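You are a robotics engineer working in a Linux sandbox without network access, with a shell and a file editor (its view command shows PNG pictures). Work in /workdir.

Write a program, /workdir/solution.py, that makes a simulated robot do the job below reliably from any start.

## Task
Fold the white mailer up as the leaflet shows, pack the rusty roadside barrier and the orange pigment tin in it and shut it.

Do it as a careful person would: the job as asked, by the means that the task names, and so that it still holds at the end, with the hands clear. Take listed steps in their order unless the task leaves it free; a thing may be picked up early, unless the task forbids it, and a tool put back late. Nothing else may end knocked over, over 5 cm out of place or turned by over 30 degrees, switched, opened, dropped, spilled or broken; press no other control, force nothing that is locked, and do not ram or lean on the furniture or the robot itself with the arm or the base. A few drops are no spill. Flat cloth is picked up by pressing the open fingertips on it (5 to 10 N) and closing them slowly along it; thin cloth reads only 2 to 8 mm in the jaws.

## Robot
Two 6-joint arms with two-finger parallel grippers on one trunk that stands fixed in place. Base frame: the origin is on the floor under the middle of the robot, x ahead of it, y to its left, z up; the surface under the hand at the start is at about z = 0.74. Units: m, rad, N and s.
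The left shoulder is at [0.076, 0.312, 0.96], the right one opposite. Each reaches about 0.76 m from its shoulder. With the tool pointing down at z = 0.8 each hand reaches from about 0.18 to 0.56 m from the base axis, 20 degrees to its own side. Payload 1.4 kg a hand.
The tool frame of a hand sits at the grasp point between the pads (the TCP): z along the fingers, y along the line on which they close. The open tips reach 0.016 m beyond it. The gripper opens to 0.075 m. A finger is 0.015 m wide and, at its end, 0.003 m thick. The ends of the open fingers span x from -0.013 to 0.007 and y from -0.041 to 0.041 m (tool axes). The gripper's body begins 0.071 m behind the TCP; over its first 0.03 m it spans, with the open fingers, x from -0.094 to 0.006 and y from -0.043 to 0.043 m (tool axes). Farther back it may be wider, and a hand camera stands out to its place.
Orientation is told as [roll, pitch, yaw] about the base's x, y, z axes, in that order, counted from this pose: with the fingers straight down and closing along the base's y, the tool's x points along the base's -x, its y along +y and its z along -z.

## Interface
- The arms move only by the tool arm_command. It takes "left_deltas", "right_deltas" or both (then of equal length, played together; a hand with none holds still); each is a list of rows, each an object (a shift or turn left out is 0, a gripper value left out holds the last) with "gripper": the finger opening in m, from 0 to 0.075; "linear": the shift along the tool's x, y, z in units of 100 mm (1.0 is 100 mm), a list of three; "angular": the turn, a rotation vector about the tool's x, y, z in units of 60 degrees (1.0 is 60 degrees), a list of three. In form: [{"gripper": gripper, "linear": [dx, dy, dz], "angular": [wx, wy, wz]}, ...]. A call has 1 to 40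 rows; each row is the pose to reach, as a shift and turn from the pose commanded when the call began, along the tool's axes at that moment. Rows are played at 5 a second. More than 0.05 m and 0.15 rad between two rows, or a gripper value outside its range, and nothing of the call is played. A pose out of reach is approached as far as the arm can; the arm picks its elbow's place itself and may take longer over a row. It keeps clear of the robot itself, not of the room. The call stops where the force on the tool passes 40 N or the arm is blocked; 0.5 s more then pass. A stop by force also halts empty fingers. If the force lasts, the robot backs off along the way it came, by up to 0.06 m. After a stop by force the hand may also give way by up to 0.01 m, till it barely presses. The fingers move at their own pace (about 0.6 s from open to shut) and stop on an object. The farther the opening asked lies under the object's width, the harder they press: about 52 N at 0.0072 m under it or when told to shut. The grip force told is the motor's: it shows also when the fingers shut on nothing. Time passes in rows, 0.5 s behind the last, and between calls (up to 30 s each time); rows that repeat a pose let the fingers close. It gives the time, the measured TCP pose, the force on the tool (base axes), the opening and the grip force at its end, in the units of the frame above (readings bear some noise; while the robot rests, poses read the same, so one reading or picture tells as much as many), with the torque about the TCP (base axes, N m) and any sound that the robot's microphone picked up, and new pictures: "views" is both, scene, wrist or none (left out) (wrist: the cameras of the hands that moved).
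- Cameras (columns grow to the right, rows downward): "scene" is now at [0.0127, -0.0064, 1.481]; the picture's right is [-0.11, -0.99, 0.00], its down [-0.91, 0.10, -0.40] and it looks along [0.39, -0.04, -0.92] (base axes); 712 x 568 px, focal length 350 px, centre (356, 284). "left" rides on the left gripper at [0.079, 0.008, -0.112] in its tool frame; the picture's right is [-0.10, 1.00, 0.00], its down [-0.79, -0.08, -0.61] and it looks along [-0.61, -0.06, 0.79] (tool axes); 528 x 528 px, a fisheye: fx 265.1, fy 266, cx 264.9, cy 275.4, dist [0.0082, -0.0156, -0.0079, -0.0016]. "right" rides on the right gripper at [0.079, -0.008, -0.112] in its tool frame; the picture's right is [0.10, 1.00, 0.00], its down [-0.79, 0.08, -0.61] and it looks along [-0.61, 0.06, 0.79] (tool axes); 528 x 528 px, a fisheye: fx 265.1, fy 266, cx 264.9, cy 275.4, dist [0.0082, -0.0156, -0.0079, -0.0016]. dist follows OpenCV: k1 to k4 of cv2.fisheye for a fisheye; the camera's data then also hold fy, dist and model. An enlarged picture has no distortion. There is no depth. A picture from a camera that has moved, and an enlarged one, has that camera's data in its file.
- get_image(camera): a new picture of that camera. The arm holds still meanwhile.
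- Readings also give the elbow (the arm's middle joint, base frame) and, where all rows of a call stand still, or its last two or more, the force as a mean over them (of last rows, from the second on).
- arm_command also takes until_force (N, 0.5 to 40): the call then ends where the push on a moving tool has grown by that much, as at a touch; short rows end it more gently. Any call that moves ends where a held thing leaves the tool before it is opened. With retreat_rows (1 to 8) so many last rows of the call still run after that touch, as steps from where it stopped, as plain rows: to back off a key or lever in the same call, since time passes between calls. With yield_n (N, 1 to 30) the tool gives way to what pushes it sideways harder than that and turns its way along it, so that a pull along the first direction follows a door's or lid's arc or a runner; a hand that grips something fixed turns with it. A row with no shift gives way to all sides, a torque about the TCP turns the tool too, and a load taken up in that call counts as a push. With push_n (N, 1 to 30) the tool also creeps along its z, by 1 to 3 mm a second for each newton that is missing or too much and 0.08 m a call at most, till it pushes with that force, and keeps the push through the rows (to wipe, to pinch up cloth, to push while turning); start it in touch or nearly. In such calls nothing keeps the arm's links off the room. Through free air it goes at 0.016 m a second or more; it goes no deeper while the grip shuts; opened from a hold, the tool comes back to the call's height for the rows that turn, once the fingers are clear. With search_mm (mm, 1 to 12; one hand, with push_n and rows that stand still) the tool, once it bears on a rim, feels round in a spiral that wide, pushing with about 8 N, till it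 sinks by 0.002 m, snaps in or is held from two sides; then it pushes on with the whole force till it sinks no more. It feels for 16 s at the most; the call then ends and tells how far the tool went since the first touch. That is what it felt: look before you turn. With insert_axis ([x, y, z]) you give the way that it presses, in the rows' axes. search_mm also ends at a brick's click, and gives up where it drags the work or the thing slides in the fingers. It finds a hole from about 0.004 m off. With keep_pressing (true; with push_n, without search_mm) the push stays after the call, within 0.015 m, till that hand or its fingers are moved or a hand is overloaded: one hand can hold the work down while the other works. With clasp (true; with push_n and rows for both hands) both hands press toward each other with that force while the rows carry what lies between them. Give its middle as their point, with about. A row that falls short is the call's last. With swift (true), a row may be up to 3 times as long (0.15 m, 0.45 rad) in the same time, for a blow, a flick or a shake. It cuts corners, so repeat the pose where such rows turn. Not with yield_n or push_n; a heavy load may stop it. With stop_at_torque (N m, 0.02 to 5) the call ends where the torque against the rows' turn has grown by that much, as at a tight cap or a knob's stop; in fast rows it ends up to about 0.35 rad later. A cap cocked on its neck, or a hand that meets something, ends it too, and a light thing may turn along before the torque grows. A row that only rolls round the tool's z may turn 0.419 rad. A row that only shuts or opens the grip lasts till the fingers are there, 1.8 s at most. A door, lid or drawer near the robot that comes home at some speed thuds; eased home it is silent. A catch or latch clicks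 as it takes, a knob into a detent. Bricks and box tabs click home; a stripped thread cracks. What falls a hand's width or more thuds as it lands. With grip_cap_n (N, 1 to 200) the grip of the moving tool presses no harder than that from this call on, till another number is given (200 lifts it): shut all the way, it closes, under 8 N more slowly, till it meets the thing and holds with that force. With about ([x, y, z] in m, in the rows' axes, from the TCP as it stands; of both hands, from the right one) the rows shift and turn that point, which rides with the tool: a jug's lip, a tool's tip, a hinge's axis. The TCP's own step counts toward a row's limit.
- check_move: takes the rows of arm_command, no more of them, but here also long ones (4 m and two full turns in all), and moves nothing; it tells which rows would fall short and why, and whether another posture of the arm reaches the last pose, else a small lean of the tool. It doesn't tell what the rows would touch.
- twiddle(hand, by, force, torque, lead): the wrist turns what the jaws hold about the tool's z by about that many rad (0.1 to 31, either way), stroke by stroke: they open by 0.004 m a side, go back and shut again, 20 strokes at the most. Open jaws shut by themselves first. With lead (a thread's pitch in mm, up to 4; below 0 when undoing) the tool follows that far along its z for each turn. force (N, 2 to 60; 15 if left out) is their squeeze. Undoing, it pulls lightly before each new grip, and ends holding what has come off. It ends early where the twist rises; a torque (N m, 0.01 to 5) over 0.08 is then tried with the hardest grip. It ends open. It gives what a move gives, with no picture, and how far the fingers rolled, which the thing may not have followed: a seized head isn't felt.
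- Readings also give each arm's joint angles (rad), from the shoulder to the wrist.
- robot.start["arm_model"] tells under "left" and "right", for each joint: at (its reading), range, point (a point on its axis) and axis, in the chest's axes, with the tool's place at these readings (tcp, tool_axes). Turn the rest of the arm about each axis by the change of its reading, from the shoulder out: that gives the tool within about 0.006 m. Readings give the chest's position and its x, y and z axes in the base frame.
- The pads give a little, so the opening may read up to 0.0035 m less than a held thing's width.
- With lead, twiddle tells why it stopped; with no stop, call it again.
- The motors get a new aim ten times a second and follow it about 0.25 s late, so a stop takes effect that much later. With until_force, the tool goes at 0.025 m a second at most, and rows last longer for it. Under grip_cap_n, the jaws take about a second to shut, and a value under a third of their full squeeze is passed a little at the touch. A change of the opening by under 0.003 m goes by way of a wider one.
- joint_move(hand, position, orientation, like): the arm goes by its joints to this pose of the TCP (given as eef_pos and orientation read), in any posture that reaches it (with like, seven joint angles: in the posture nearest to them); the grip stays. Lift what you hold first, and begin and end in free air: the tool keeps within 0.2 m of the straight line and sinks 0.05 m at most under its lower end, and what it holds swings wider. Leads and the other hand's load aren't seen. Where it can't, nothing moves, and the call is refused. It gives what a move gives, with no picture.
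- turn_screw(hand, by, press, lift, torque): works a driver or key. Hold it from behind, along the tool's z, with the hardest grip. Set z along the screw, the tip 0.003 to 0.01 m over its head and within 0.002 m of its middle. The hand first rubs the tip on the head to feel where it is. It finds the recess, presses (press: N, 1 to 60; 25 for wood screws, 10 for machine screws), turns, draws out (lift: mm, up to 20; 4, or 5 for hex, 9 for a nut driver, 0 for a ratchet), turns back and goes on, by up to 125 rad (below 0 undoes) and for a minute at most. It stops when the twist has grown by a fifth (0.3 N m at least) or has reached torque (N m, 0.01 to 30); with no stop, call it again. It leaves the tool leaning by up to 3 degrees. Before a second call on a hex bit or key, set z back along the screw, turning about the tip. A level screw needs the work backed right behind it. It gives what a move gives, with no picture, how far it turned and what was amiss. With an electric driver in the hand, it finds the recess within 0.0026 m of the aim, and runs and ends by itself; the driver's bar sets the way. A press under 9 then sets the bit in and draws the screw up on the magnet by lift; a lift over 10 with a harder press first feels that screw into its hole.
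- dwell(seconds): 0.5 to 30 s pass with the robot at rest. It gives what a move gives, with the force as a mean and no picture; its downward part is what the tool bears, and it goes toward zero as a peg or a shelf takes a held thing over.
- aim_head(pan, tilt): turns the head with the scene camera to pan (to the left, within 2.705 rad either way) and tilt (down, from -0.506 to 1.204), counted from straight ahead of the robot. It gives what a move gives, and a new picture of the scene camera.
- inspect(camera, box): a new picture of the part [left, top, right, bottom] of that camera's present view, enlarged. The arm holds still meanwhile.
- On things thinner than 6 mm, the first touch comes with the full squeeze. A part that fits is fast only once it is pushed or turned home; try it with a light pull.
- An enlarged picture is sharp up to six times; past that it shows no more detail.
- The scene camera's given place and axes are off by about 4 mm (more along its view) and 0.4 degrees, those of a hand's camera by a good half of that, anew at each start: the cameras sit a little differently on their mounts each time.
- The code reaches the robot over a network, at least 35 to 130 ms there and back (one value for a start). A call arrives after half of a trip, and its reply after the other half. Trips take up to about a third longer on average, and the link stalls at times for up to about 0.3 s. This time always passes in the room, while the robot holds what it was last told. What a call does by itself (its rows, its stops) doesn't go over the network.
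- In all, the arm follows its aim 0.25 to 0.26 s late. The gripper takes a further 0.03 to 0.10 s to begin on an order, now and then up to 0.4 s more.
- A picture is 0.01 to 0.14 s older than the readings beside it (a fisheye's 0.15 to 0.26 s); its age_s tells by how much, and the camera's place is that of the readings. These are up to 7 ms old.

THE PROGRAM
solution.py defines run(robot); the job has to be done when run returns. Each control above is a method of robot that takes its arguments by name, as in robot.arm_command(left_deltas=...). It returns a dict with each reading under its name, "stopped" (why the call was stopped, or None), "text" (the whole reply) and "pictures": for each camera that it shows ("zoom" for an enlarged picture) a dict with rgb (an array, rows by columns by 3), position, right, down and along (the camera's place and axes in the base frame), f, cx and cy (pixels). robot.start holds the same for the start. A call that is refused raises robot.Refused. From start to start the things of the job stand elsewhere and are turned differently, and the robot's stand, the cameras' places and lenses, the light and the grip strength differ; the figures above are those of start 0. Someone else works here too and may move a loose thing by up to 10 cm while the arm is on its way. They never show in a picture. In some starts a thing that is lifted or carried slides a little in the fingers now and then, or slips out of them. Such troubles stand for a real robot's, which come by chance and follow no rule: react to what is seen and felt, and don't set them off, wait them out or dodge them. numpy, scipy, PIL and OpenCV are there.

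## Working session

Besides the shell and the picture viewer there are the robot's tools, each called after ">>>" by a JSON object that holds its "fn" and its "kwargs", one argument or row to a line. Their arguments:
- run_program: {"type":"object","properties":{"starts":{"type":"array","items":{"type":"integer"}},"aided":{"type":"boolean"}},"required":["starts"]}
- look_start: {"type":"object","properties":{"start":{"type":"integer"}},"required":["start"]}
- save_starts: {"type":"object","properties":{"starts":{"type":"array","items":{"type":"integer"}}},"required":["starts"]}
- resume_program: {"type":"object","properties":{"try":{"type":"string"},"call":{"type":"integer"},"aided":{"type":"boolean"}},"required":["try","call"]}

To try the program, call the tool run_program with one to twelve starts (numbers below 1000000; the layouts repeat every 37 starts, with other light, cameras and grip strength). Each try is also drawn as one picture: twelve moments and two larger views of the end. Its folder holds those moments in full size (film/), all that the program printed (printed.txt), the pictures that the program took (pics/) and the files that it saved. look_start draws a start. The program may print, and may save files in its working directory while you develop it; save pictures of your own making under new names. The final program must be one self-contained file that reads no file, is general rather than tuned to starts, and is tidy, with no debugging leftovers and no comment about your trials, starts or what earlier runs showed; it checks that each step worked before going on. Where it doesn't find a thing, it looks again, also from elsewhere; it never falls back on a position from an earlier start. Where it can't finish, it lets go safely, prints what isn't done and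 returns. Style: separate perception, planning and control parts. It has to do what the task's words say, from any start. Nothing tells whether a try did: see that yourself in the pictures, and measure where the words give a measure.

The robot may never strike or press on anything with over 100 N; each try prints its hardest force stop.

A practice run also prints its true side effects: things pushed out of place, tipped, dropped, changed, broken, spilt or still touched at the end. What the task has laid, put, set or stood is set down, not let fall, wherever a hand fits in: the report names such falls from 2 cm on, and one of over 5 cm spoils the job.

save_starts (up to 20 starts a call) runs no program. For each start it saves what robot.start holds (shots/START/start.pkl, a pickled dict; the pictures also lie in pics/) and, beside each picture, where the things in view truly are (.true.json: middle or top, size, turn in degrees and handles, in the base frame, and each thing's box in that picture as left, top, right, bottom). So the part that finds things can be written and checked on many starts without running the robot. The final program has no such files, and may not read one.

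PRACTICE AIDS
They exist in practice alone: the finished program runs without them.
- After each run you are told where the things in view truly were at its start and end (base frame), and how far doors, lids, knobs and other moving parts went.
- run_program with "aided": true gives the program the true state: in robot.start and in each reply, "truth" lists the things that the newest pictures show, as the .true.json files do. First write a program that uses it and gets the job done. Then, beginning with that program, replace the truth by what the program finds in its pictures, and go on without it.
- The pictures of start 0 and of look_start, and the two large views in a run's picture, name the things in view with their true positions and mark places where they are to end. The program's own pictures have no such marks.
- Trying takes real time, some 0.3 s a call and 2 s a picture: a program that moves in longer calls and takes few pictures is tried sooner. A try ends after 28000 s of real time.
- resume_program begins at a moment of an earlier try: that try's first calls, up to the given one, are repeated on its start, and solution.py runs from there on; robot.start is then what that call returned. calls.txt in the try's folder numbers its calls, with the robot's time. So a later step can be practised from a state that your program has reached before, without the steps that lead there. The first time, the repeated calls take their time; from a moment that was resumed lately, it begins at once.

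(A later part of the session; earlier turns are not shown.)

```bash
cd /workdir; cat dev/strokes.py dev/moves.py
```

```text
TIP = (1, 0, 16)
LENGTHS = {"front": 65.4, "inner": 64.6, "wing": 56.5, "flap": 60.5, "ear": 58.7, "lid": 150.0}


def between(states, step=12.0):
    """These states of the mailer with others between, no more than so many degrees or millimetres apart."""
    way = [states[0]]
    for a, b in zip(states[:-1], states[1:]):
        change = max(np.degrees(np.abs(b.angles - a.angles).sum() + np.linalg.norm(rotvec(b.R @ a.R.T))),
                     np.linalg.norm(b.origin - a.origin) / MM / 2)
        count = max(1, int(np.ceil(change / step)))
        way += [a.toward(b, (i + 1) / count) for i in range(count)]
    return way


def flat_on(mailer, name, pitch, flip, lean=0.0):
    """Tool axes with the pads flat on a panel folded farther by the lean, pointing at its crease but for the pitch."""
    along, out, inside = mailer.axes(name)
    c, s = column(cosd(lean)), column(sind(lean))
    out, inside = c * out + s * inside, c * inside - s * out
    return tool_frame(column(sind(pitch)) * along - column(cosd(pitch)) * out, column(np.sign(flip)) * inside)


def drawn_back(step, distances, opening, mailer=None, touch=None):
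    return [Step(step.p - step.R[..., 2] * d * MM, step.R, (0, 0, 0), opening, mailer or step.mailer,
                 step.touch if touch is None else touch) for d in distances]


def lowest_corner(R):
    return 1 + 5 * np.clip(-R[..., 2, 0] / 0.15, -1, 1)


def pinch_stroke(mailer, name, turn, along, pitch, flip, held=None, gap=2.5, press=26.0):
    """Pinches a panel that lies low between its edge and its crease, and tips it up about the inner fingertip."""
    parent, rest = PANELS[INDEX[name]].parent, mailer[name]
    flat = mailer.folded({name: 0})
    touch = ("table", "footing", name, parent, PANELS[INDEX[parent]].parent or parent)
    edge = LENGTHS[name.split()[-1]] * cosd(rest)
    gap = max(gap, (OPEN - edge) / 2 - 2)

    def step(lean, height, opening, state, push=0.0, share=1.0, speed=0.05):
        R = flat_on(mailer.folded({name: 90 + lean}), name, pitch, flip)
        inner = edge + gap - OPEN if opening == OPEN else edge - opening
        place = flat.on(name, along, inner + (1 - share) * opening / 2, height + 1.5)
        return Step(place, R, vector(lowest_corner(R), share * np.sign(flip) * opening / 2, 16), opening, state,
                    touch, -push * UP, speed)
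    tips = [step(lean, 0, held or OPEN - 2 * gap, mailer.folded({name: rest + lean}), press,
                 speed=0.003 if 0 < lean < 3 and rest < 5 else 0.03)
            for lean in (-2, *np.linspace(2, turn, 5))]
    after = mailer.folded({name: sprung_back(rest + turn)})
    return {"hover": [step(-3, 30 + 65 * sind(rest), OPEN, mailer), step(-3, 8, OPEN, mailer)],
            "land": [step(-3, 0, OPEN, mailer, speed=0.02), step(-3, -1, OPEN, mailer, press, 0.45, 0.03)],
            "tip": tips,
            "leave": [step(turn, 1, OPEN, after), step(turn / 2, 15, OPEN, after, speed=0.1),
                      step(-3, 30 + 65 * sind(after[name]), OPEN, after, speed=0.1)]}


def turning_force(state, crease, rest, place):
    """The push at this place that holds a crease at its angle."""
    _, out, inside = state.axes(crease)
    way = np.cross(np.cross(out, inside), np.mean(np.reshape(place, (-1, 3)), 0) - state.on(crease, 0, 0))
    return way / (way @ way) * crease_moment(crease, rest, state[crease])


def grip_stroke(rest, states, name, along, out, pitch, flip, press=0.0, touch=(), lever=None, bearing=None):
    """Takes a raised panel between the pads, leads it through these states and lets go in the last.

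    While a crease turns, the hand presses down with so many newtons, at the grip or at the bearing (X, Y).
    The lever is a crease that is turned by a push rather than by the pads' hold.
    """
    touch = (name, *touch)

    def step(state, force=0.0, aside=0.0):
        place = state.on(name, along, out, aside)
        push = turning_force(state, lever, rest[lever], place) if lever and force else 0
        return Step(place, flat_on(state, name, pitch, flip), TIP, 0, state, touch, push - force * UP,
                    moment=np.cross(state.at(*bearing) - place, -force * UP) if bearing else (0, 0, 0))
    span = LENGTHS[name.split()[-1]]
    corners = rest.on(name, np.array([-25, 25, 0]), np.array([span, span, 30]))
    astray = (corners - states[0].on(name, 0, 0)) @ states[0].axes(name)[2] / MM
    forces = [0.0] + [press * np.any(a.angles != b.angles) for a, b in zip(states[:-2], states[1:])] + [0.0]
    return {"reach": drawn_back(step(states[0], aside=(astray.min() + astray.max()) / 2), (55, 35, 15, 0),
                                min(np.ptp(astray) + 28, OPEN), rest),
            "lead": [step(state, force) for state, force in zip(states, forces)],
            "leave": drawn_back(step(states[-1]), (0, 25, 50), 32)}


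def flatten_stroke(mailer, name, along, out, pitch, flip, start=72, end=178):
    """Leads a wall upright in a grip, presses it on down with the outer fingertip and lets it come back."""
    rest, after = mailer[name], sprung_back(end)

    def step(angle, rested):
        state, slant = mailer.folded({name: angle}), angle - 88
        opening = 3 + (LENGTHS[name] + 8 - np.min(out)) * sind(slant)
        R = flat_on(mailer.folded({name: 88}), name, pitch * (1 - slant / 180), flip)
        place = state.on(name, along, out, -1.5)
        push = turning_force(state, name, rested, place)
        if rested == rest:
            push = push + state.axes(name)[2] * np.interp(angle, (88, 100, 140, 170), (0, 2.5, 3.5, 13))
        return Step(place, R, vector(1, -np.sign(flip) * opening / 2, 16), opening, state,
                    (name, "floor", "table"), push)
    up = grip_stroke(mailer, [mailer.folded({name: a}) for a in (start, 88)], name, along, out, pitch, flip)
    ease = [step(a, after) for a in np.linspace(end, after, 5)[1:]]
    return {"reach": up["reach"], "lead": up["lead"], "press": [step(a, rest) for a in np.linspace(88, end, 7)[1:]],
            "ease": ease, "leave": drawn_back(ease[-1], (0, 25, 55), 36)}


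def leaning(mailer, lean_x, lean_y, roll):
    """Tool axes with the hand leaning toward the mailer's X and Y, and the jaws turned from its X."""
    z = -mailer.way(np.tan(np.radians(lean_x)), np.tan(np.radians(lean_y)), 1.0)
    return tool_frame(z, mailer.way(cosd(roll), sind(roll)))


def pin_stroke(states, x, y, lean_x, lean_y, roll, press=20.0):
    """Presses the floor to the table with shut fingertips while the mailer goes through these states."""
    R = leaning(states[0], lean_x, lean_y, roll)
    flat = [name for name in ("floor", "back", "left wall", "right wall") if all(s[name] < 5 for s in states)]

    def step(state, height, push=0.0, speed=0.08):
        return Step(state.at(x, y, 3 + height), R, vector(lowest_corner(R), 0, 16), 0, state, ("table", *flat),
                    -push * UP, speed)
    return {"hover": drawn_back(step(states[0], 8), (60, 25, 0), 0),
            "land": [step(states[0], 0, 0, 0.02), step(states[0], -1, press, 0.03)],
            "stay": [step(state, -1, press) for state in states[1:]],
            "leave": drawn_back(step(states[-1], 5), (0, 25, 60), 0)}


def clamp_stroke(states, name, along, out, pitch, flip, press=8.0):
    """Holds the mailer to the table by a wall that is locked, while it goes through these states."""
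    mailer, side = states[0], name.split()[0]
    R, place = flat_on(mailer, name, pitch, flip), mailer.on(name, along, out, 3.4 * (side in HANDS))
    touch = [panel for panel in INDEX if panel.startswith(side) and "wing" not in panel]

    def step(state, force=0.0):
        return Step(place, R, TIP, 0, state, touch, -force * UP, moment=0.7 * np.cross(mailer.origin - place, -force * UP))
    return {"hover": drawn_back(step(mailer), (70, 45, 20, 0), 34), "land": [step(mailer), step(mailer, press)],
            "stay": [step(state, press) for state in states[1:]],
            "leave": [step(states[-1])] + drawn_back(step(states[-1]), (0, 30, 70), 34)}


def roll_stroke(mailer, side, along, pitch, tilt, press=27.0):
    """Pushes a side wall up and its inner wall over with one fingertip, while the other comes to back the wall.

    Then the hand slides straight down till its body bears on the roll, and presses the tabs into their slots.
    """
    wall, top, roll = (f"{side} {part}" for part in ("wall", "top", "inner"))
    touch = wall, top, roll, side + " front ear", side + " back ear"
    flip, slant = 1 if side == "right" else -1, 46.5
    low, rest, home = mailer[wall], mailer[roll], mailer.folded({wall: 90, top: 90, roll: 90})

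    def step(raised, rolled, lean, opening, out=39, push=(0, 0), share=0.0):
        state = mailer.folded({wall: raised, top: 0, roll: rolled})
        R = flat_on(state, wall, pitch + share * (slant - pitch), flip, 90 - lean - raised)
        return Step(state.on(roll, along, out, -1.5), R, vector(5, flip * opening / 2, 16), opening, state, touch,
                    push[0] * mailer.way(-flip, 0) - push[1] * UP, 0.05)

    def seated(height, force, opening, backing=True):
        place = home.on(wall, along - 63.5, 66.5 + height, opening / 2 - 1.6 if backing else 3.4)
        return Step(place, flat_on(home, wall, slant, flip), (3, 0, -71), opening, home,
                    (*touch, "floor", "table", *(name + "!" for name in (*touch, "front"))), -force * UP, 0.04)
    return {"reach": drawn_back(step(low, rest, tilt, 20, 17), (45, 28, 12, 0), 20),
            "up": [step(low + 18, rest + 4, tilt, 20, 18, (1.5, 0)), step(low / 3 + 46, rest + 8, tilt, 34, 26, (1.5, 0)),
                   step(70, rest + 10, tilt / 2 + 23, 48, 33, (1.5, 0)), step(83, rest / 2 + 42, 45, 60, 38, (1.5, 0.5))],
            "over": [step(88, 92, 34, 51, push=(2, 1.5)), step(88, 110, 16, 42, push=(2, 3), share=0.3),
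                     step(88, 128, 0, 35, push=(1.5, 3.5), share=0.7), step(89, 145, 0, 27, push=(1.5, 4), share=1)],
            "down": [seated(14, 5, 27), seated(3, 6, 27)],
            "crease": [seated(2, press / 2, 27), seated(0, press * 0.9, 27)],
            "ease": [seated(3, 2, 27), seated(3, 2, 27, False)],
            "seat": [seated(2, press / 2, 10.4), seated(0, press, 10.4)],
            "leave": [seated(height, 0, 28, False) for height in (8, 40, 85)]}


def leading_corner(R, way):
    return 1 + 6 * np.clip(R[..., 0] @ way / 0.15, -1, 1)


def wing_stroke(mailer, name, along, pitch, flip, out=36.0):
    """Pushes a wing over with one fingertip, while the other goes behind the lid, and pinches it flat."""
    rest, flat = mailer[name], mailer.folded({name: 0})
    R, (_, outward, inside) = flat_on(flat, name, pitch, flip), flat.axes(name)

    def step(angle, clear, rested=rest, lift=0.0):
        state = mailer.folded({name: angle})
        place, thick = state.on(name, along, out, -1.5 - lift), 3 * (angle < 85)
        opening = max(out * sind(angle) - (1.5 + lift) * cosd(angle) + 1.5 + clear - thick, 0)
        push = turning_force(state, name, rested, place)
        return Step(place, R, vector(leading_corner(R, -outward), np.sign(flip) * (opening / 2 + thick), 16), opening,
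                    state, (name, "lid"), push - inside * min(push @ inside, 0), 0.04)
    first, last = step(rest, 12, lift=7), step(95, 9, 95, 6)
    return {"reach": drawn_back(first, (50, 25, 0), first.opening),
            "close": [step(angle, clear) for angle, clear in ((rest + 12, 10), (85, 8), (105, 5), (128, 2), (152, 0), (178, -4))],
            "leave": [step(160, 6, 160, 3), step(128, 8, 128, 4), *drawn_back(last, (0, 25, 45), last.opening)]}


def tuck_stroke(mailer, along, pitch, flip, lean, out=40.0, narrow=44):
    """One fingertip bends the flap under; the other lands on the lid and brings it down till the flap is in."""
    start, rest, across = mailer.ajar, mailer["flap"], mailer.way(1, 0)

    def pose(state, place, finger, slope, opening, push):
        span, down = mailer.way(0, cosd(slope), sind(slope)), mailer.way(0, sind(slope), -cosd(slope))
        R = tool_frame(column(cosd(pitch)) * down + column(sind(pitch)) * across, column(np.sign(flip)) * span)
        return Step(place + column(along) * across * MM, R,
                    vector(leading_corner(R, -UP), finger * np.sign(flip) * opening / 2, 16), opening, state,
                    ("flap", "lid"), push, 0.04)

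    def on_flap(elevation, flap, slope, opening, lift=0.0):
        state = mailer.lid_at(elevation, flap)
        place = state.on("flap", 0, out + max(100 - flap, 0) / 8, -1.5 - lift)
        push = turning_force(state, "flap", rest, place) + state.axes("lid")[2] * 1.2 * (opening == narrow)
        return pose(state, place, -1, slope, opening, push)

    def astride(elevation, flap=113):
        depth = out * sind(flap) + 1.5 - 1.5 * cosd(flap)
        return on_flap(elevation, flap, max(np.degrees(np.arcsin(depth / narrow)) - elevation, 0), narrow)

    def on_lid(elevation, slope, force, lift=0.0):
        state = mailer.lid_at(elevation, 100)
        return pose(state, state.on("lid", 0, 62, -1.5 - lift), 1, slope, 66, mailer.way(0, -force / 4, -force))
    return {"reach": drawn_back(on_flap(start, rest, lean, 60, 7), (45, 20, 0), 60),
            "close": [on_flap(start - 2, rest + 4, lean, 60), on_flap(start - 8, (rest + 104) / 2, lean / 2, 60),
                      on_flap(start - 10, 100, 0, 60), astride(start - 14, 108),
                      *(astride(e) for e in np.linspace(start - 14, 23, 7)[1:])],
            "leave": [on_lid(19, 18, 3), on_lid(12, 4, 4), *(on_lid(12, 4, 0, lift) for lift in (6, 30, 70))]}


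def backstop_stroke(states, along, pitch, flip, away):
    """Puts the back of an open fingertip behind the back wall, while the mailer goes through these states."""
    wall = states[0].folded({"back": 85})
    flat, inside = flat_on(wall, "back", pitch, flip), wall.axes("back")[2]
    R = tool_frame(flat[..., 2] + column(np.tan(np.radians(away))) * inside, flat[..., 1])

    def step(state, gap):
        return Step(wall.on("back", along, 42, -4.5 - gap), R, vector(1, np.sign(flip) * OPEN / 2, 16), OPEN, state,
                    ("back", "lid"), speed=0.04)
    return {"hover": drawn_back(step(states[0], 18), (35, 15, 0), OPEN, touch=()), "land": [step(states[0], 3)],
            "stay": [step(state, 3) for state in states[1:]],
            "leave": drawn_back(step(states[-1], 14), (0, 20, 45), OPEN, touch=())}


def shut_stroke(mailer, x, out, lean_x, lean_y, roll, press=1.5):
    """Presses the lid down with shut fingertips."""
    R, start = leaning(mailer, lean_x, lean_y, roll), mailer.ajar

    def step(elevation, height, push=0.0, speed=0.03):
        state = mailer.lid_at(elevation, 88 + elevation / 2)
        return Step(state.on("lid", x, out, -1.5 - height), R, vector(lowest_corner(R), 0, 16), 0, state,
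                    ("lid", "flap"), -push * UP, speed)
    return {"reach": drawn_back(step(start, 10), (50, 20, 0), 0),
            "close": [step(start, 0), step(start / 2 + 1, 0, press / 2), step(2, 0, press)],
            "leave": [step(2, 3), step(0, 25, speed=0.08), step(0, 70, speed=0.1)]}


def carry_stroke(mailer, name, good, place, turn, end, lean, height, tip_back=0.0, width=None):
    """Takes one of the goods from above and sets it down at a place; turn and end are the hand's headings there.

    The hand leans along its pads all the while, and toward the mailer's front by tip_back at the end.
    """
    width, clear = width or GOODS[name][1] / MM, 4.0 * (name == "tin")

    def step(spot, heading, raised, opening, back=0.0, push=0.0, speed=0.08):
        ahead = vector(cosd(heading), sind(heading), 0)
        down = -UP - column(np.tan(np.radians(lean))) * ahead + column(np.tan(np.radians(back))) * mailer.way(0, 1)
        R = tool_frame(down, np.cross(UP, ahead))
        up = clear + raised + np.abs(R[..., 2, 1]) * width / 2
        return Step(spot + column(up) * UP * MM, R, vector(lowest_corner(R), 0, 16), opening, mailer,
                    (name, "table", "floor"), -push * UP, speed)
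    source, held, wide = good.centre - good.half[2] * UP, width - 8, width + 24
    return {"hover": [step(source, turn, max(height, 55), wide)],
            "reach": [step(source, turn, 14, wide), step(source, turn, 0, wide, push=3.0 * (clear == 0), speed=0.03)],
            "lift": [step(source, turn, 8, held, speed=0.03), step(source, turn, height, held)],
            "back": [step(source, turn, 8, held), step(source, turn, 0, held, speed=0.02),
                     step(source, turn, 0, wide), step(source, turn, height, wide)],
            "set": [step(place, end, height, held, tip_back), step(place, end, 10, held, tip_back, speed=0.05),
                    step(place, end, 0, held, tip_back, 1.0, 0.02)],
            "leave": [step(place, end, raised, width + 12, tip_back) for raised in (0, 25, max(height, 55))]}


class Move:
    """A stroke whose free values are yet to be chosen; build takes the mailer and those values."""

    def __init__(self, what, build, hands=HANDS, **ranges):
        self.what, self.build, self.hands, self.ranges = what, build, hands, ranges


class Plan:
    """A move with its hand and its values; called with the mailer, it gives the stroke."""

    def __init__(self, move, hand, cost, values):
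        self.move, self.hand, self.cost, self.values = move, hand, cost, values

    def __call__(self, mailer, **more):
        return self.move.build(mailer, **self.values, **more)


def through(mailer, changes):
    """The mailer's states as these changes, of creases or of its pose, are made one after the other."""
    states = [mailer]
    for change in changes:
        states.append(states[-1].folded(change) if isinstance(change, dict) else states[-1].laid(*change))
    return between(states[1:], 15)


SPOTS = {"front": (-80, 80), "inner": (-40, 40, 0, 60), "ear": (-4, 14, 5, 8)}
GRIPS = {"front": dict(along=(-75, 75, 0, 150), out=(22, 35), pitch=(-45, 45, 0, 40)),
         "inner": dict(along=(-45, 45, 0, 60), out=(25, 38), pitch=(-45, 45, 0, 40)),
         "ear": dict(along=(-12, 16), out=(18, 38), pitch=(-55, 125)),
         "flap": dict(along=(-55, 55, 0, 80), out=(28, 42), pitch=(-50, 50, 0, 40)),
         "wing": dict(along=(-24, -10), out=(26, 42), pitch=(20, 100))}


def pinch_move(name, hands=HANDS):
    def build(mailer, along, **values):
        beside_notch = np.sign(along) * (24 + 0.7 * np.abs(along)) if name == "front" else along
        return pinch_stroke(mailer, name, 48, beside_notch, **values)
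    return Move(f"the edge of the {name}", build, hands, along=SPOTS[name.split()[-1]], pitch=(-35, 35, 0, 12), flip=FLIP)


def bend_move(name, changes, press=3.0, hands=HANDS, touch=(), lever=None, bearing=None, **ranges):
    def build(mailer, **values):
        return grip_stroke(mailer, through(mailer, changes), name, press=press, touch=touch, lever=lever,
                           bearing=bearing, **values)
    return Move("the " + name, build, hands, **{**GRIPS[name.split()[-1]], **ranges}, flip=FLIP)


def back_ear_move(side):
    ear = side + " back ear"
    return bend_move(ear, [{ear: 60}, {ear: 154}, {ear: 95}], out=(20, 32), pitch=(-55, 55, 0, 45))


def back_wall_move(side, angle):
    """Lifts the back wall by an ear; with the lid's weight on it, it rests lower than other panels do."""
    ear = side + " back ear"
    return bend_move(ear, [{ear: 88}, {"back": angle}, {"back": 0.73 * angle - 28}], 6.0, lever="back")


def front_ear_move(side):
    ear = side + " front ear"

    def build(mailer, **values):
        changes = [{ear: mailer[ear], "front": 88}, {ear: 160}, {ear: 90}, {"front": 90}]
        return grip_stroke(mailer, through(mailer, changes), ear, press=4.0, bearing=(0, -61.5), **values)
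    return Move("the " + ear, build, along=(-8, 6), out=(28, 42), pitch=(55, 125, 90, 25), flip=FLIP)


def side_move(side):
    wall, inner = side + " wall", side + " inner"
    return bend_move(inner, [{inner: 55}, {wall: 25, inner: 65}, {wall: 60, inner: 58}, {wall: 84, inner: 44},
                             {wall: 44, inner: 46}], 1.0, [side], (side + " back ear", side + " front ear"), wall)


def flatten_move(hand):
    return Move("the front wall", lambda mailer, **values: flatten_stroke(mailer, "front", **values), [hand],
                along=(-70, 70, 0, 60), out=(44, 48), pitch=(-30, 30, 0, 15), flip=FLIP)


def roll_move(side):
    return Move(f"the {side} roll", lambda mailer, **values: roll_stroke(mailer, side, **values), [side],
                along=(12, 22, 15, 6), pitch=(0, 50, 40, 25), tilt=(46, 60, 56, 6))


def pin_move(hand, states=(), x=(-20, 62)):
    side = 1 if hand == "right" else -1
    return Move("the floor", lambda mailer, x, **values: pin_stroke([mailer, *states], side * x, **values), [hand],
                x=x, y=(-25, 50), lean_x=(-35, 35, 0, 20), lean_y=(-35, 35, 0, 20), roll=(-180, 180))


def side_pin_move(hand, states=()):
    return pin_move(hand, states, (110, 152))


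def clamp_move(hand, states=()):
    wall = hand + " wall"
    return Move("the " + wall, lambda mailer, **values: clamp_stroke([mailer, *states], wall, **values), [hand],
                along=(-30, 25), out=(25, 42), pitch=(10, 60, 25, 25), flip=FLIP)


def front_clamp_move(hand, states=()):
    way = 1 if hand == "right" else -1

    def build(mailer, along, lean, **values):
        return clamp_stroke([mailer, *states], "front", way * along, pitch=-way * lean, **values)
    return Move("the front", build, [hand], along=(-20, 45, 15, 40), out=(28, 40), lean=(10, 52, 35, 25), flip=FLIP)


def prop_move(hand, states):
    """Takes a back ear, slides the mailer to where these states have it, and holds it to the table there.

    The back wall is at first ajar, so that its ears leave the side walls free to come up, and then upright.
    """
    ear, place = hand + " back ear", states[0].pose

    def build(mailer, **values):
        def leading(start, *changes):
            way = through(start, changes)
            stroke = grip_stroke(start, way + way[-1:], ear, press=6.0, lever="back", bearing=(0, 61.5), **values)
            return stroke["reach"], stroke["lead"][:-1], stroke["leave"]
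        there = mailer.laid(*place)
        reach, ajar, _ = leading(mailer, {ear: 88}, {"back": 66}, place, {"back": 68})
        _, upright, leave = leading(there, {ear: 88, "back": 68}, {"back": 89})
        lowered = grip_stroke(there, through(there, [{ear: 88, "back": 66}, mailer.pose, {"back": mailer["back"] + 4}]), ear, **values)
        stay = [Step(upright[-1].p, upright[-1].R, (0, 0, 0), 0, state, upright[-1].touch) for state in (upright[-1].mailer, *states)]
        return {"reach": reach, "lead": ajar, "rise": upright[1:], "stay": stay, "leave": leave,
                "lower": lowered["lead"] + lowered["leave"]}
    return Move("the " + ear, build, [hand], along=(-5, 18), out=(25, 42), pitch=(20, 80, 60, 25), flip=FLIP)


def slide_move(mailer, name, way):
    """Slides the mailer by a raised panel; the front wall is stood up on the way."""
    held = max(mailer[name], 62)
    changes = [{name: held}, {name: max(held, 90)}, *way[:-1:3], way[-1], {name: max(mailer[name], 54)}]
    return bend_move(name, changes, **({"pitch": (-55, 125)} if "ear" in name else {}))


def flap_move(angle):
    """Bends the flap with the lid led back a little, so that the hand needn't point upward."""
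    return bend_move("flap", [{}, {"lid": -19, "flap": angle}, {"lid": -2, "flap": sprung_back(angle) + 3}], 5.0, bearing=(0, 55))


def reopen_move():
    return bend_move("flap", [{}, {"lid": -15, "flap": 75}, {"lid": 5, "flap": 60}], 3.0, bearing=(0, 30))


def wing_move(side, angle):
    wing = side + " wing"
    return bend_move(wing, [{}, {wing: angle}, {wing: sprung_back(angle) + 3}], 5.0, [side], bearing=(0, 55))


def wing_flat_move(side):
    wing = side + " wing"
    return Move("the " + wing, lambda mailer, **values: wing_stroke(mailer, wing, **values), [side],
                along=(-28, 0), pitch=(10, 55, 25, 25), flip=FLIP)


def tuck_move(hand):
    way = 1 if hand == "right" else -1

    def build(mailer, tilt, **values):
        return tuck_stroke(mailer, pitch=-way * tilt, **values)
    return Move("the flap", build, [hand], along=(-20, 20, 0, 10), tilt=(5, 40, 22, 12), lean=(0, 35, 0, 25), flip=FLIP)


def backstop_move(hand, states=()):
    way = 1 if hand == "right" else -1

    def build(mailer, along, lean, **values):
        return backstop_stroke([mailer, *states], way * along, -way * lean, **values)
    return Move("the back wall", build, [hand], along=(-15, 30, 0, 15), lean=(15, 65, 40, 30), away=(10, 40, 15, 25), flip=FLIP)


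def shut_move():
    return Move("the lid", shut_stroke, x=(-40, 40, 0, 30), out=(85, 105), lean_x=(-30, 30, 0, 20),
                lean_y=(-30, 15, 0, 20), roll=(-180, 180))


def carry_move(room, name, place, heading, height, **ranges):
    """Carries one of the goods to place(mailer, **values), the barrier so that it lies along heading(mailer)."""
    def build(mailer, turn, end, lean, tip_back=0.0, width=None, **values):
        good = room.blocks[name]
        if name == "barrier":
            turn, end = np.degrees(good.yaw) + 180 * (turn > 0), heading(mailer) + 180 * (end > 0)
        return carry_stroke(mailer, name, good, place(mailer, **values), turn, end, lean, height, tip_back, width)
    return Move("the " + name, build, HANDS[::-1], turn=(-180, 180), end=(-180, 180), lean=(-35, 35, 0, 15), **ranges)


def aside_move(room, name, pose):
    return carry_move(room, name, lambda mailer: np.r_[pose[:2], TABLE], lambda mailer: pose[2], 34)


PACKING = {"barrier": dict(x=(-1, 1), y=(17, 27, 23, 3), tip_back=(0, 20, 0, 12)),
           "tin": dict(x=(-35, 35, 0, 40), y=(-29, -22, -26, 2))}


def pack_move(room, name):
    return carry_move(room, name, lambda mailer, x, y: mailer.at(x, y, 3), lambda mailer: mailer.yaw, 88, **PACKING[name])
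```

```bash
cd /workdir; cat dev/plan.py; cat lg.sh
```

```text
def hand_balls():
    """Balls that fill the hand, in tool axes: x, y, z, radius, and the finger (-1 or 1) that each rides on."""
    balls = []
    for depth, count in ((1.5, 2), (8, 3), (16, 3), (25, 4), (36, 4), (48, 4), (62, 5), (76, 5)):
        radius = 1.5 + depth / 8
        far = np.interp(depth, (0, 56, 71), (-5, -55, -95))
        balls += [(x, s * radius, 16 - depth, radius, s) for s in (-1, 1)
                  for x in np.linspace(7 - radius, far + 1.4 * radius, count)]
    balls += [(x, y, -86, 17, 0) for x in (-81, -57, -33, -9) for y in (-31, 0, 31)]
    balls += [(-44, 0, z, 33, 0) for z in (-115, -140)]
    balls += [(x, 0, -95 - 0.4 * x, 10, 0) for x in (15, 32, 49, 66)] + [(85, 0, -125, 21, 0)]
    return np.array(balls) * [MM, MM, MM, MM, 1]


HAND = hand_balls()
LINKS = np.array([(4, 0, 0, 36), (4, -30, 0, 38), (4, -9, 63, 40), (3, 0, 0, 48), (3, -55, 15, 45), (3, -115, 38, 48),
                  (3, -197, 34, 58), (2, 0, 0, 56), (2, -90, 0, 44)]) * [1, MM, MM, MM]
RADII = np.r_[HAND[:, 3], LINKS[:, 3]]
FINGERS = np.r_[HAND[:, 4] != 0, np.zeros(len(LINKS), bool)]
TIPS = FINGERS * np.where(np.r_[HAND[:, 2], LINKS[:, 3]] > 0.005, 1.0, 0.004)
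PALM = np.r_[(HAND[:, 2] > -0.11) & (HAND[:, 4] == 0), np.zeros(len(LINKS))] * 0.016
SLACK = np.where(FINGERS, 0.006, 0.016)


def arm_balls(kin, q, opening):
    p, R, points, axes = kin.forward(q)
    local = HAND[:, :3] + HAND[:, 4:] * vector(0, column(opening) * MM / 2, 0)
    end = LINKS[:, 0].astype(int)
    along = unit(points[..., end, :] - points[..., end - 1, :])
    links = points[..., end, :] + along * LINKS[:, 1:2] + np.cross(along, axes[..., 1:2, :]) * LINKS[:, 2:3]
    return np.concatenate([p[..., None, :] + local @ np.swapaxes(R, -1, -2), links], -2)


def panel_fields():
    """For each panel the distance to its outline on a millimetre grid round its middle."""
    grid = np.stack(np.meshgrid(np.arange(-160, 161), np.arange(-160, 161), indexing="ij"), -1) * MM
    middles = np.array([np.r_[(p.outline.min(0) + p.outline.max(0)) / 2, 0] for p in PANELS])
    fields = [cv2.distanceTransform((~p.holds(grid + m[:2])).astype(np.uint8), cv2.DIST_L2, 5) * MM
              for p, m in zip(PANELS, middles)]
    return middles, np.array(fields, np.float32)


MIDDLES, FIELDS = panel_fields()


def card_gaps(mailer, points):
    """The distance of each point from each panel."""
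    R, t = (np.array(v) for v in zip(*mailer.frames))
    corner = np.einsum("pi,pij->jp", t, R) + MIDDLES.T - [[0.1605], [0.1605], [0]]
    x, y, z = np.tensordot(R.transpose(2, 0, 1).astype(np.float32), points.T.astype(np.float32), 1) - column(corner).astype(np.float32)
    cells = np.clip(x * 1000, 0, 320).astype(np.int32) * 321 + np.clip(y * 1000, 0, 320).astype(np.int32)
    aside = FIELDS.take(cells + np.arange(len(PANELS), dtype=np.int32)[:, None] * 321 ** 2)
    return np.sqrt(aside ** 2 + np.maximum(np.abs(z) - CARD / 2, 0) ** 2)


class Block:
    """A box, turned by the yaw and leaning along its length."""

    def __init__(self, centre, size, yaw=0.0, lean=0.0):
        self.centre, self.half, self.yaw = np.array(centre, float), np.array(size, float) / 2, yaw
        self.R = rot(UP, yaw) @ rot((0, 1, 0), lean)

    def rim(self):
        """Points along its edges."""
        return self.centre + vector(*np.meshgrid(np.linspace(-1, 1, 7), (-1, 1), (-1, 1))).reshape(-1, 3) * self.half @ self.R.T

    def gaps(self, points):
        flat = np.reshape(points, (-1, 3)).T
        beyond = np.abs(self.R.T @ flat - column(self.centre @ self.R)) - column(self.half)
        gap = np.sqrt(np.sum(np.maximum(beyond, 0) ** 2, 0)) + np.minimum(beyond.max(0), 0)
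        return gap.reshape(np.shape(points)[:-1])


TRUNK = [Block((0.045, 0, 0.66), (0.23, 0.82, 0.46)), Block((0, 0, 1.2), (0.14, 0.14, 0.7)),
         Block((0.06, 0.3, 0.93), (0.13, 0.13, 0.16)), Block((0.06, -0.3, 0.93), (0.13, 0.13, 0.16))]


GUARDED = [Block((0.045, 0, 0.645), (0.23, 0.86, 0.46)), *TRUNK[1:]]
GUARD_RADII = RADII + PALM


def guard_gaps(kin, asked, opening):
    """How far a pose that is asked for keeps from those that the robot refuses for its own sake, in units of slack."""
    balls = arm_balls(kin, asked, opening)[..., :-3, :]
    gap = np.min([block.gaps(balls) for block in GUARDED], 0) - GUARD_RADII[:-3]
    return np.minimum(gap.min(-1) / 0.03, kin.margin(asked) / 0.06)


class Step:
    """A point of the tool (tip: mm, tool axes) at a place, the mailer's state, and the push and the moment given there."""

    def __init__(self, place, R, tip, opening, mailer, touch=(), push=(0, 0, 0), speed=0.05, moment=(0, 0, 0)):
        self.R, self.tip, self.opening, self.mailer = R, np.asarray(tip, float) * MM, opening, mailer
        self.p = place - turned(R, self.tip)
        self.touch, self.push, self.speed = touch, np.asarray(push, float), speed
        self.moment = np.asarray(moment, float)


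def turned_about(points, poses):
    """Where the points of a thing are when it is laid on the table at each (x, y, yaw)."""
    x, y, yaw = np.moveaxis(poses[..., None, :], -1, 0)
    c, s = cosd(yaw), sind(yaw)
    return vector(x + c * points[:, 0] - s * points[:, 1], y + s * points[:, 0] + c * points[:, 1], TABLE + points[:, 2])


class Room:
    """What the hands must keep clear of."""

    def __init__(self):
        self.blocks = {}
        self.near, self.far, self.right, self.left = 0.0, 1.0, -1.0, 1.0

    def on_table(self, points):
        """How far within the table's edges these points lie."""
        x, y = points[..., 0], points[..., 1]
        return np.minimum(np.minimum(x - self.near, self.far - x), np.minimum(y - self.right, self.left - y))

    def bears(self, points):
        return self.on_table(points) > 0.012

    def mailer_gaps(self, mailer, poses):
        """How far the mailer, laid at each (x, y, yaw), keeps from other things and from falling off the table."""
        rim = (rim_of(mailer) - mailer.origin) @ mailer.R
        points = turned_about(np.vstack([rim, [0, 0.02, 0]]), poses)
        gap = self.on_table(points[..., -1, :]) - 0.045
        for block in self.blocks.values():
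            gap = np.minimum(gap, block.gaps(points).min(-1))
        return gap

    def load_gaps(self, points, mailer):
        """How far the points of a carried thing keep from everything, in units of its slack."""
        gap = np.minimum(points[..., 2] - TABLE, card_gaps(mailer, points.reshape(-1, 3)).min(0).reshape(points.shape[:-1]) - 0.006)
        return np.min([gap] + [block.gaps(points) for block in (*self.blocks.values(), *TRUNK)], 0) / 0.008

    def gaps(self, balls, mailer, touch=(), others=None):
        """How far each ball keeps from everything, in units of its slack."""
        gap = balls[..., 2] - TABLE + np.where(FINGERS & ("table" in touch), 1.0, 0.0)
        if "footing" in touch:
            gap = np.minimum(gap, np.where(TIPS > 0.5, self.on_table(balls) - 0.003, 1.0))
        for name, block in self.blocks.items():
            gap = np.minimum(gap, block.gaps(balls) + np.where(FINGERS & (name in touch), 1.0, 0.0))
        for block in TRUNK:
            gap[..., :-3] = np.minimum(gap[..., :-3], block.gaps(balls[..., :-3, :]))
        if mailer is not None:
            card = card_gaps(mailer, balls.reshape(-1, 3)).reshape((-1,) + balls.shape[:-1])
            card[[INDEX[name] for name in touch if name in INDEX]] += FINGERS
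            card[[INDEX[name[:-5]] for name in touch if name.endswith(" face")]] += TIPS
            card[[INDEX[name[:-1]] for name in touch if name.endswith("!")]] += PALM
            gap = np.minimum(gap, card.min(0))
        if others is not None:
            centres, radii, flat = (v.astype(np.float32) for v in (*others, balls.reshape(-1, 3)))
            apart = np.sum(flat ** 2, 1)[:, None] + np.sum(centres ** 2, 1) - 2 * flat @ centres.T
            gap = np.minimum(gap, (np.sqrt(np.maximum(apart, 0)) - radii - 0.008).min(1).reshape(gap.shape))
        return (gap - RADII) / SLACK


def steps_of(stroke):
    return [step for part in stroke.values() for step in part]


class Planner:
    def __init__(self, room, kin):
        self.room, self.kin = room, kin
        self.random = np.random.default_rng(0)

    def swept(self, hand, steps):
        """The balls of an arm all along its steps, as an obstacle for the other arm."""
        kin = self.kin[hand]
        keep = ~FINGERS | (np.arange(len(RADII)) % 3 == 0)
        balls = [arm_balls(kin, kin.inverse(s.p, s.R)[0], s.opening)[keep] for s in steps]
        balls, radii = np.concatenate(balls), np.tile(RADII[keep], len(steps))
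        distinct = np.unique(np.round(np.c_[balls, radii] / 0.014), axis=0, return_index=True)[1]
        return balls[distinct], radii[distinct]

    def judge(self, hand, steps, cost, others, shortlist):
        """Adds what the joint limits and the gaps cost; only the most hopeful few are checked for gaps."""
        kin, count = self.kin[hand], len(cost)

        def each(name, *shape):
            return np.stack([np.broadcast_to(getattr(step, name), (count, *shape)) for step in steps])
        p = each("p", 3)
        q, margin = kin.inverse(p, each("R", 3, 3))
        near = np.linalg.norm(np.diff(p, axis=0), axis=2) < 0.1
        leap = (near * np.abs(np.diff(q, axis=0)).max(2) > 1.5).any(0)
        margin = np.where(leap, -1.0, margin.min(0))
        cost = cost + 10 * np.maximum(1 - margin / 0.2, 0) ** 2 + 100 * (margin < 0.01)
        order = np.argsort(cost)[:shortlist if cost.min() < 100 else 10]
        q, opening = q[:, order], each("opening")[:, order]
        balls = arm_balls(kin, q, opening)
        gap = np.min([self.room.gaps(balls[i], s.mailer, s.touch, None if i and np.array_equal(q[i], q[i - 1]) else others)
                      for i, s in enumerate(steps)], 0)
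        torque, easing = kin.load(q, *(each(name, 3)[:, order] for name in ("tip", "push", "moment")))
        gap = np.c_[gap, guard_gaps(kin, kin.asked(q, torque), opening).min(0)]
        crowding = np.maximum(1 - gap, 0) ** 2
        cost = cost[order] + 20 * (1 - 1 / easing.max(0))
        return order, cost + 10 * crowding.max(1) + 10 * crowding.mean(1) + 100 * (gap.min(1) < 0)

    def choose(self, hand, build, ranges, others=None, rounds=5):
        """The best values for build(**values); a range is (low, high) or (low, high, liked, how far off costs 1).

        Gives the cost and the values. From a cost of 100 on, the stroke can't be done.
        """
        low, high, liked, leeway = np.array([(*r, 0, np.inf)[:4] for r in ranges.values()], float).T
        values = self.random.uniform(low, high, (600, len(low)))
        for i in range(rounds):
            cost = np.sum(((values - liked) / leeway) ** 2, 1)
            steps = steps_of(build(**dict(zip(ranges, values.T))))
            order, cost = self.judge(hand, steps, cost, others, 40 if i else 150)
            best = values[order[np.argsort(cost)[:5]]]
            mutants = best[self.random.integers(0, 5, 35)] + self.random.normal(size=(35, len(low))) * (
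                high - low) * 0.15 * 0.6 ** i
            values = np.vstack([best, np.clip(mutants, low, high)])
        return cost.min(), dict(zip(ranges, best[0]))

    def route(self, hand, start, goal, opening, mailer, others, load=None):
        """Joint angles to pass through on a free way from start to goal, or None; load are points in the tool's axes."""
        kin = self.kin[hand]

        def gaps(q):
            gap = self.room.gaps(arm_balls(kin, q, opening), mailer, (), others).min(-1)
            gap = np.minimum(gap, 1.5 * guard_gaps(kin, kin.asked(q), opening))
            if load is None:
                return gap
            p, R = kin.forward(q)[:2]
            return np.minimum(gap, self.room.load_gaps(p[..., None, :] + load @ np.swapaxes(R, -1, -2), mailer).min(-1))

        def free(way, wary):
            for a, b in zip(way[:-1], way[1:]):
                q = np.linspace(a, b, int(np.abs(b - a).max() / 0.035) + 2)
                need = np.minimum(*(g - 0.2 + np.abs(q - end).max(1) * 10 * wary ** 2 for g, end in ends))
                if (gaps(q) < np.minimum(need, 0.8 * wary)).any():
                    return False
            return True
        ends = [(gaps(q), q) for q in (start, goal)]
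        for wary in (1.0, 0.4):
            if free([start, goal], wary):
                return [goal]
            for count, scatter in ((1, 0.2), (2, 0.2), (1, 0.5), (2, 0.4), (2, 0.7)):
                share = self.random.uniform(0, 1, (300, 1, 1)) if count == 1 else np.array([[[0.05], [0.95]]])
                vias = start + share * (goal - start) + self.random.normal(size=(300, count, 6)) * scatter
                vias = np.clip(vias, kin.LOW + 0.1, kin.HIGH - 0.1)
                vias = vias[(gaps(vias) > 1.5).all(1) & (vias[..., 2] > 0.6).all(1)]
                ways = [np.vstack([start, via, goal]) for via in vias]
                ways.sort(key=lambda way: np.linalg.norm(np.diff(way, axis=0) * [2, 2, 2, 1, 1, 0.5], axis=1).sum())
                for way in ways[:50]:
                    if free(way, wary):
                        return list(way[1:])
        return None

    def slide_way(self, mailer, goal):
        """Poses (x, y, yaw) by which the mailer gets to the goal clear of all else, or None."""
        start = mailer.pose
        turn = (goal[2] - start[2] + 180) % 360 - 180
        ends = vector(*goal[:2], start[2] + turn - np.sign(turn) * 360 * (np.arange(400) % 4 == 3))
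        shares = np.linspace(0, 1, 25)[1:, None, None]
        bulges = self.random.normal(size=(2, 400, 3)) * [0.07, 0.12, 20] * np.linspace(0, 1, 400)[:, None]
        ways = start + shares * (ends - start) + np.sin(np.pi * shares) * (bulges[0] + (2 * shares - 1) * bulges[1])
        gap = self.room.mailer_gaps(mailer, ways)
        cost = np.linalg.norm(np.diff(ways, axis=0) * [1, 1, 0.003], axis=2).sum(0)
        cost += 0.3 * np.mean(np.maximum(1 - gap / 0.03, 0) ** 2, 0)
        cost += np.mean(np.maximum(np.abs(ways[..., 0] - 0.38) - 0.06, 0), 0) * 5
        cost += 100 * (gap.min(0) < min(0.004, self.room.mailer_gaps(mailer, start) - 0.002))
        return ways[:, cost.argmin()] if cost.min() < 100 else None

    def places(self, mailer, liked, count=16):
        """Poses (x, y, yaw) at which the mailer lies clear of all else, from the nearest to the liked one on."""
        astray = np.random.default_rng(0).normal(size=(1500, 3)) * np.linspace(0, 2.5, 1500)[:, None]
        astray = astray[np.argsort(np.linalg.norm(astray, axis=1))]
        poses = liked + astray * [0.025, 0.05, 14]
        chosen = []
        for i in np.flatnonzero(self.room.mailer_gaps(mailer, poses) > 0.012):
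            if all(np.linalg.norm(astray[i] - astray[k]) > 0.9 for k in chosen):
                chosen.append(i)
        return poses[chosen[:count]]

    def spots(self, name, mailer, home):
        """Poses (x, y, yaw) at which one of the goods is much less in the way of the work than now, the best first."""
        room, good = self.room, self.room.blocks[name]
        now = np.r_[good.centre[:2], np.degrees(good.yaw)]
        poses = np.vstack([now, self.random.uniform((max(room.near, 0.24), room.right, -50), (0.56, room.right + 0.2, 50), (3000, 3))])
        points = turned_about(((good.rim() - good.centre) @ good.R)[::2] + good.half[2] * UP, poses)
        leeway = 0.05 * np.minimum(np.abs(points[..., 0] - home[0]) / 0.14, 1) ** 2
        cost = np.maximum(points[..., 1] - home[1] + 0.35 - leeway, 0).max(1) + 0.04 * np.linalg.norm(poses[:, :2] - now[:2], axis=1)
        gap = np.minimum(room.on_table(points) + 0.025, card_gaps(mailer, points.reshape(-1, 3)).min(0).reshape(len(poses), -1))
        for block in [block for key, block in room.blocks.items() if key not in (name, "next table")]:
            gap = np.minimum(gap, block.gaps(points))
        better = np.flatnonzero((gap.min(1) > 0.037) & (cost < cost[0] - 0.02))
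        return poses[better[np.argsort(cost[better])][:60:12]]

    def lookouts(self, hand, mailer, count):
        """Postures, as unlike as may be, from which the hand's camera sees the mailer well."""
        kin, n = self.kin[hand], 6000
        p = mailer.origin + self.random.uniform((-0.2, -0.25, 0.09), (0.1, 0.25, 0.17), (n, 3))
        R = leaning(mailer, *self.random.uniform((-45, -45, -180), (45, 45, 180), (n, 3)).T)
        q, margin = kin.inverse(p, R)
        camera, sight = p + R @ [0.08, 0, -0.11], R @ [-0.45, 0, 0.89]
        aside = np.linalg.norm(camera + sight * (TABLE - camera[:, 2:]) / sight[:, 2:] - mailer.at(0, 40), axis=1)
        q = q[np.argsort(aside + (margin < 0.15) + (sight[:, 2] > -0.5))[:min(300, np.sum(margin > 0.15) // 4)]]
        q = q[(self.room.gaps(arm_balls(kin, q, OPEN), mailer).min(1) > 2.5) & (guard_gaps(kin, q, OPEN) > 2)]
        chosen = [q[0]]
        while len(chosen) < count:
            apart = np.linalg.norm((q[:, None] - chosen) * [2, 2, 2, 1.5, 1.5, 0.7], axis=2)
            chosen.append(q[apart.min(1).argmax()])
        return chosen[:1] + sorted(chosen[1:], key=lambda posture: posture[5])
#!/bin/bash
# lg.sh run_start from to : compact log
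sed -n "/$2/,/${3:-ZZZZ}/p" runs/$1/log.txt | grep -v -E '^\s+(File|print|J\.|self\.|~|\(|raise|return|f\()' | sed -E 's/ Ltop=-?[0-9]( |$)/ /g; s/ Rtop=-?[0-9]( |$)/ /g; s/stopped: stopped in //; s/; the commanded pose is now the measured one//; s/^ +//' | cut -c1-${W:-190}
```

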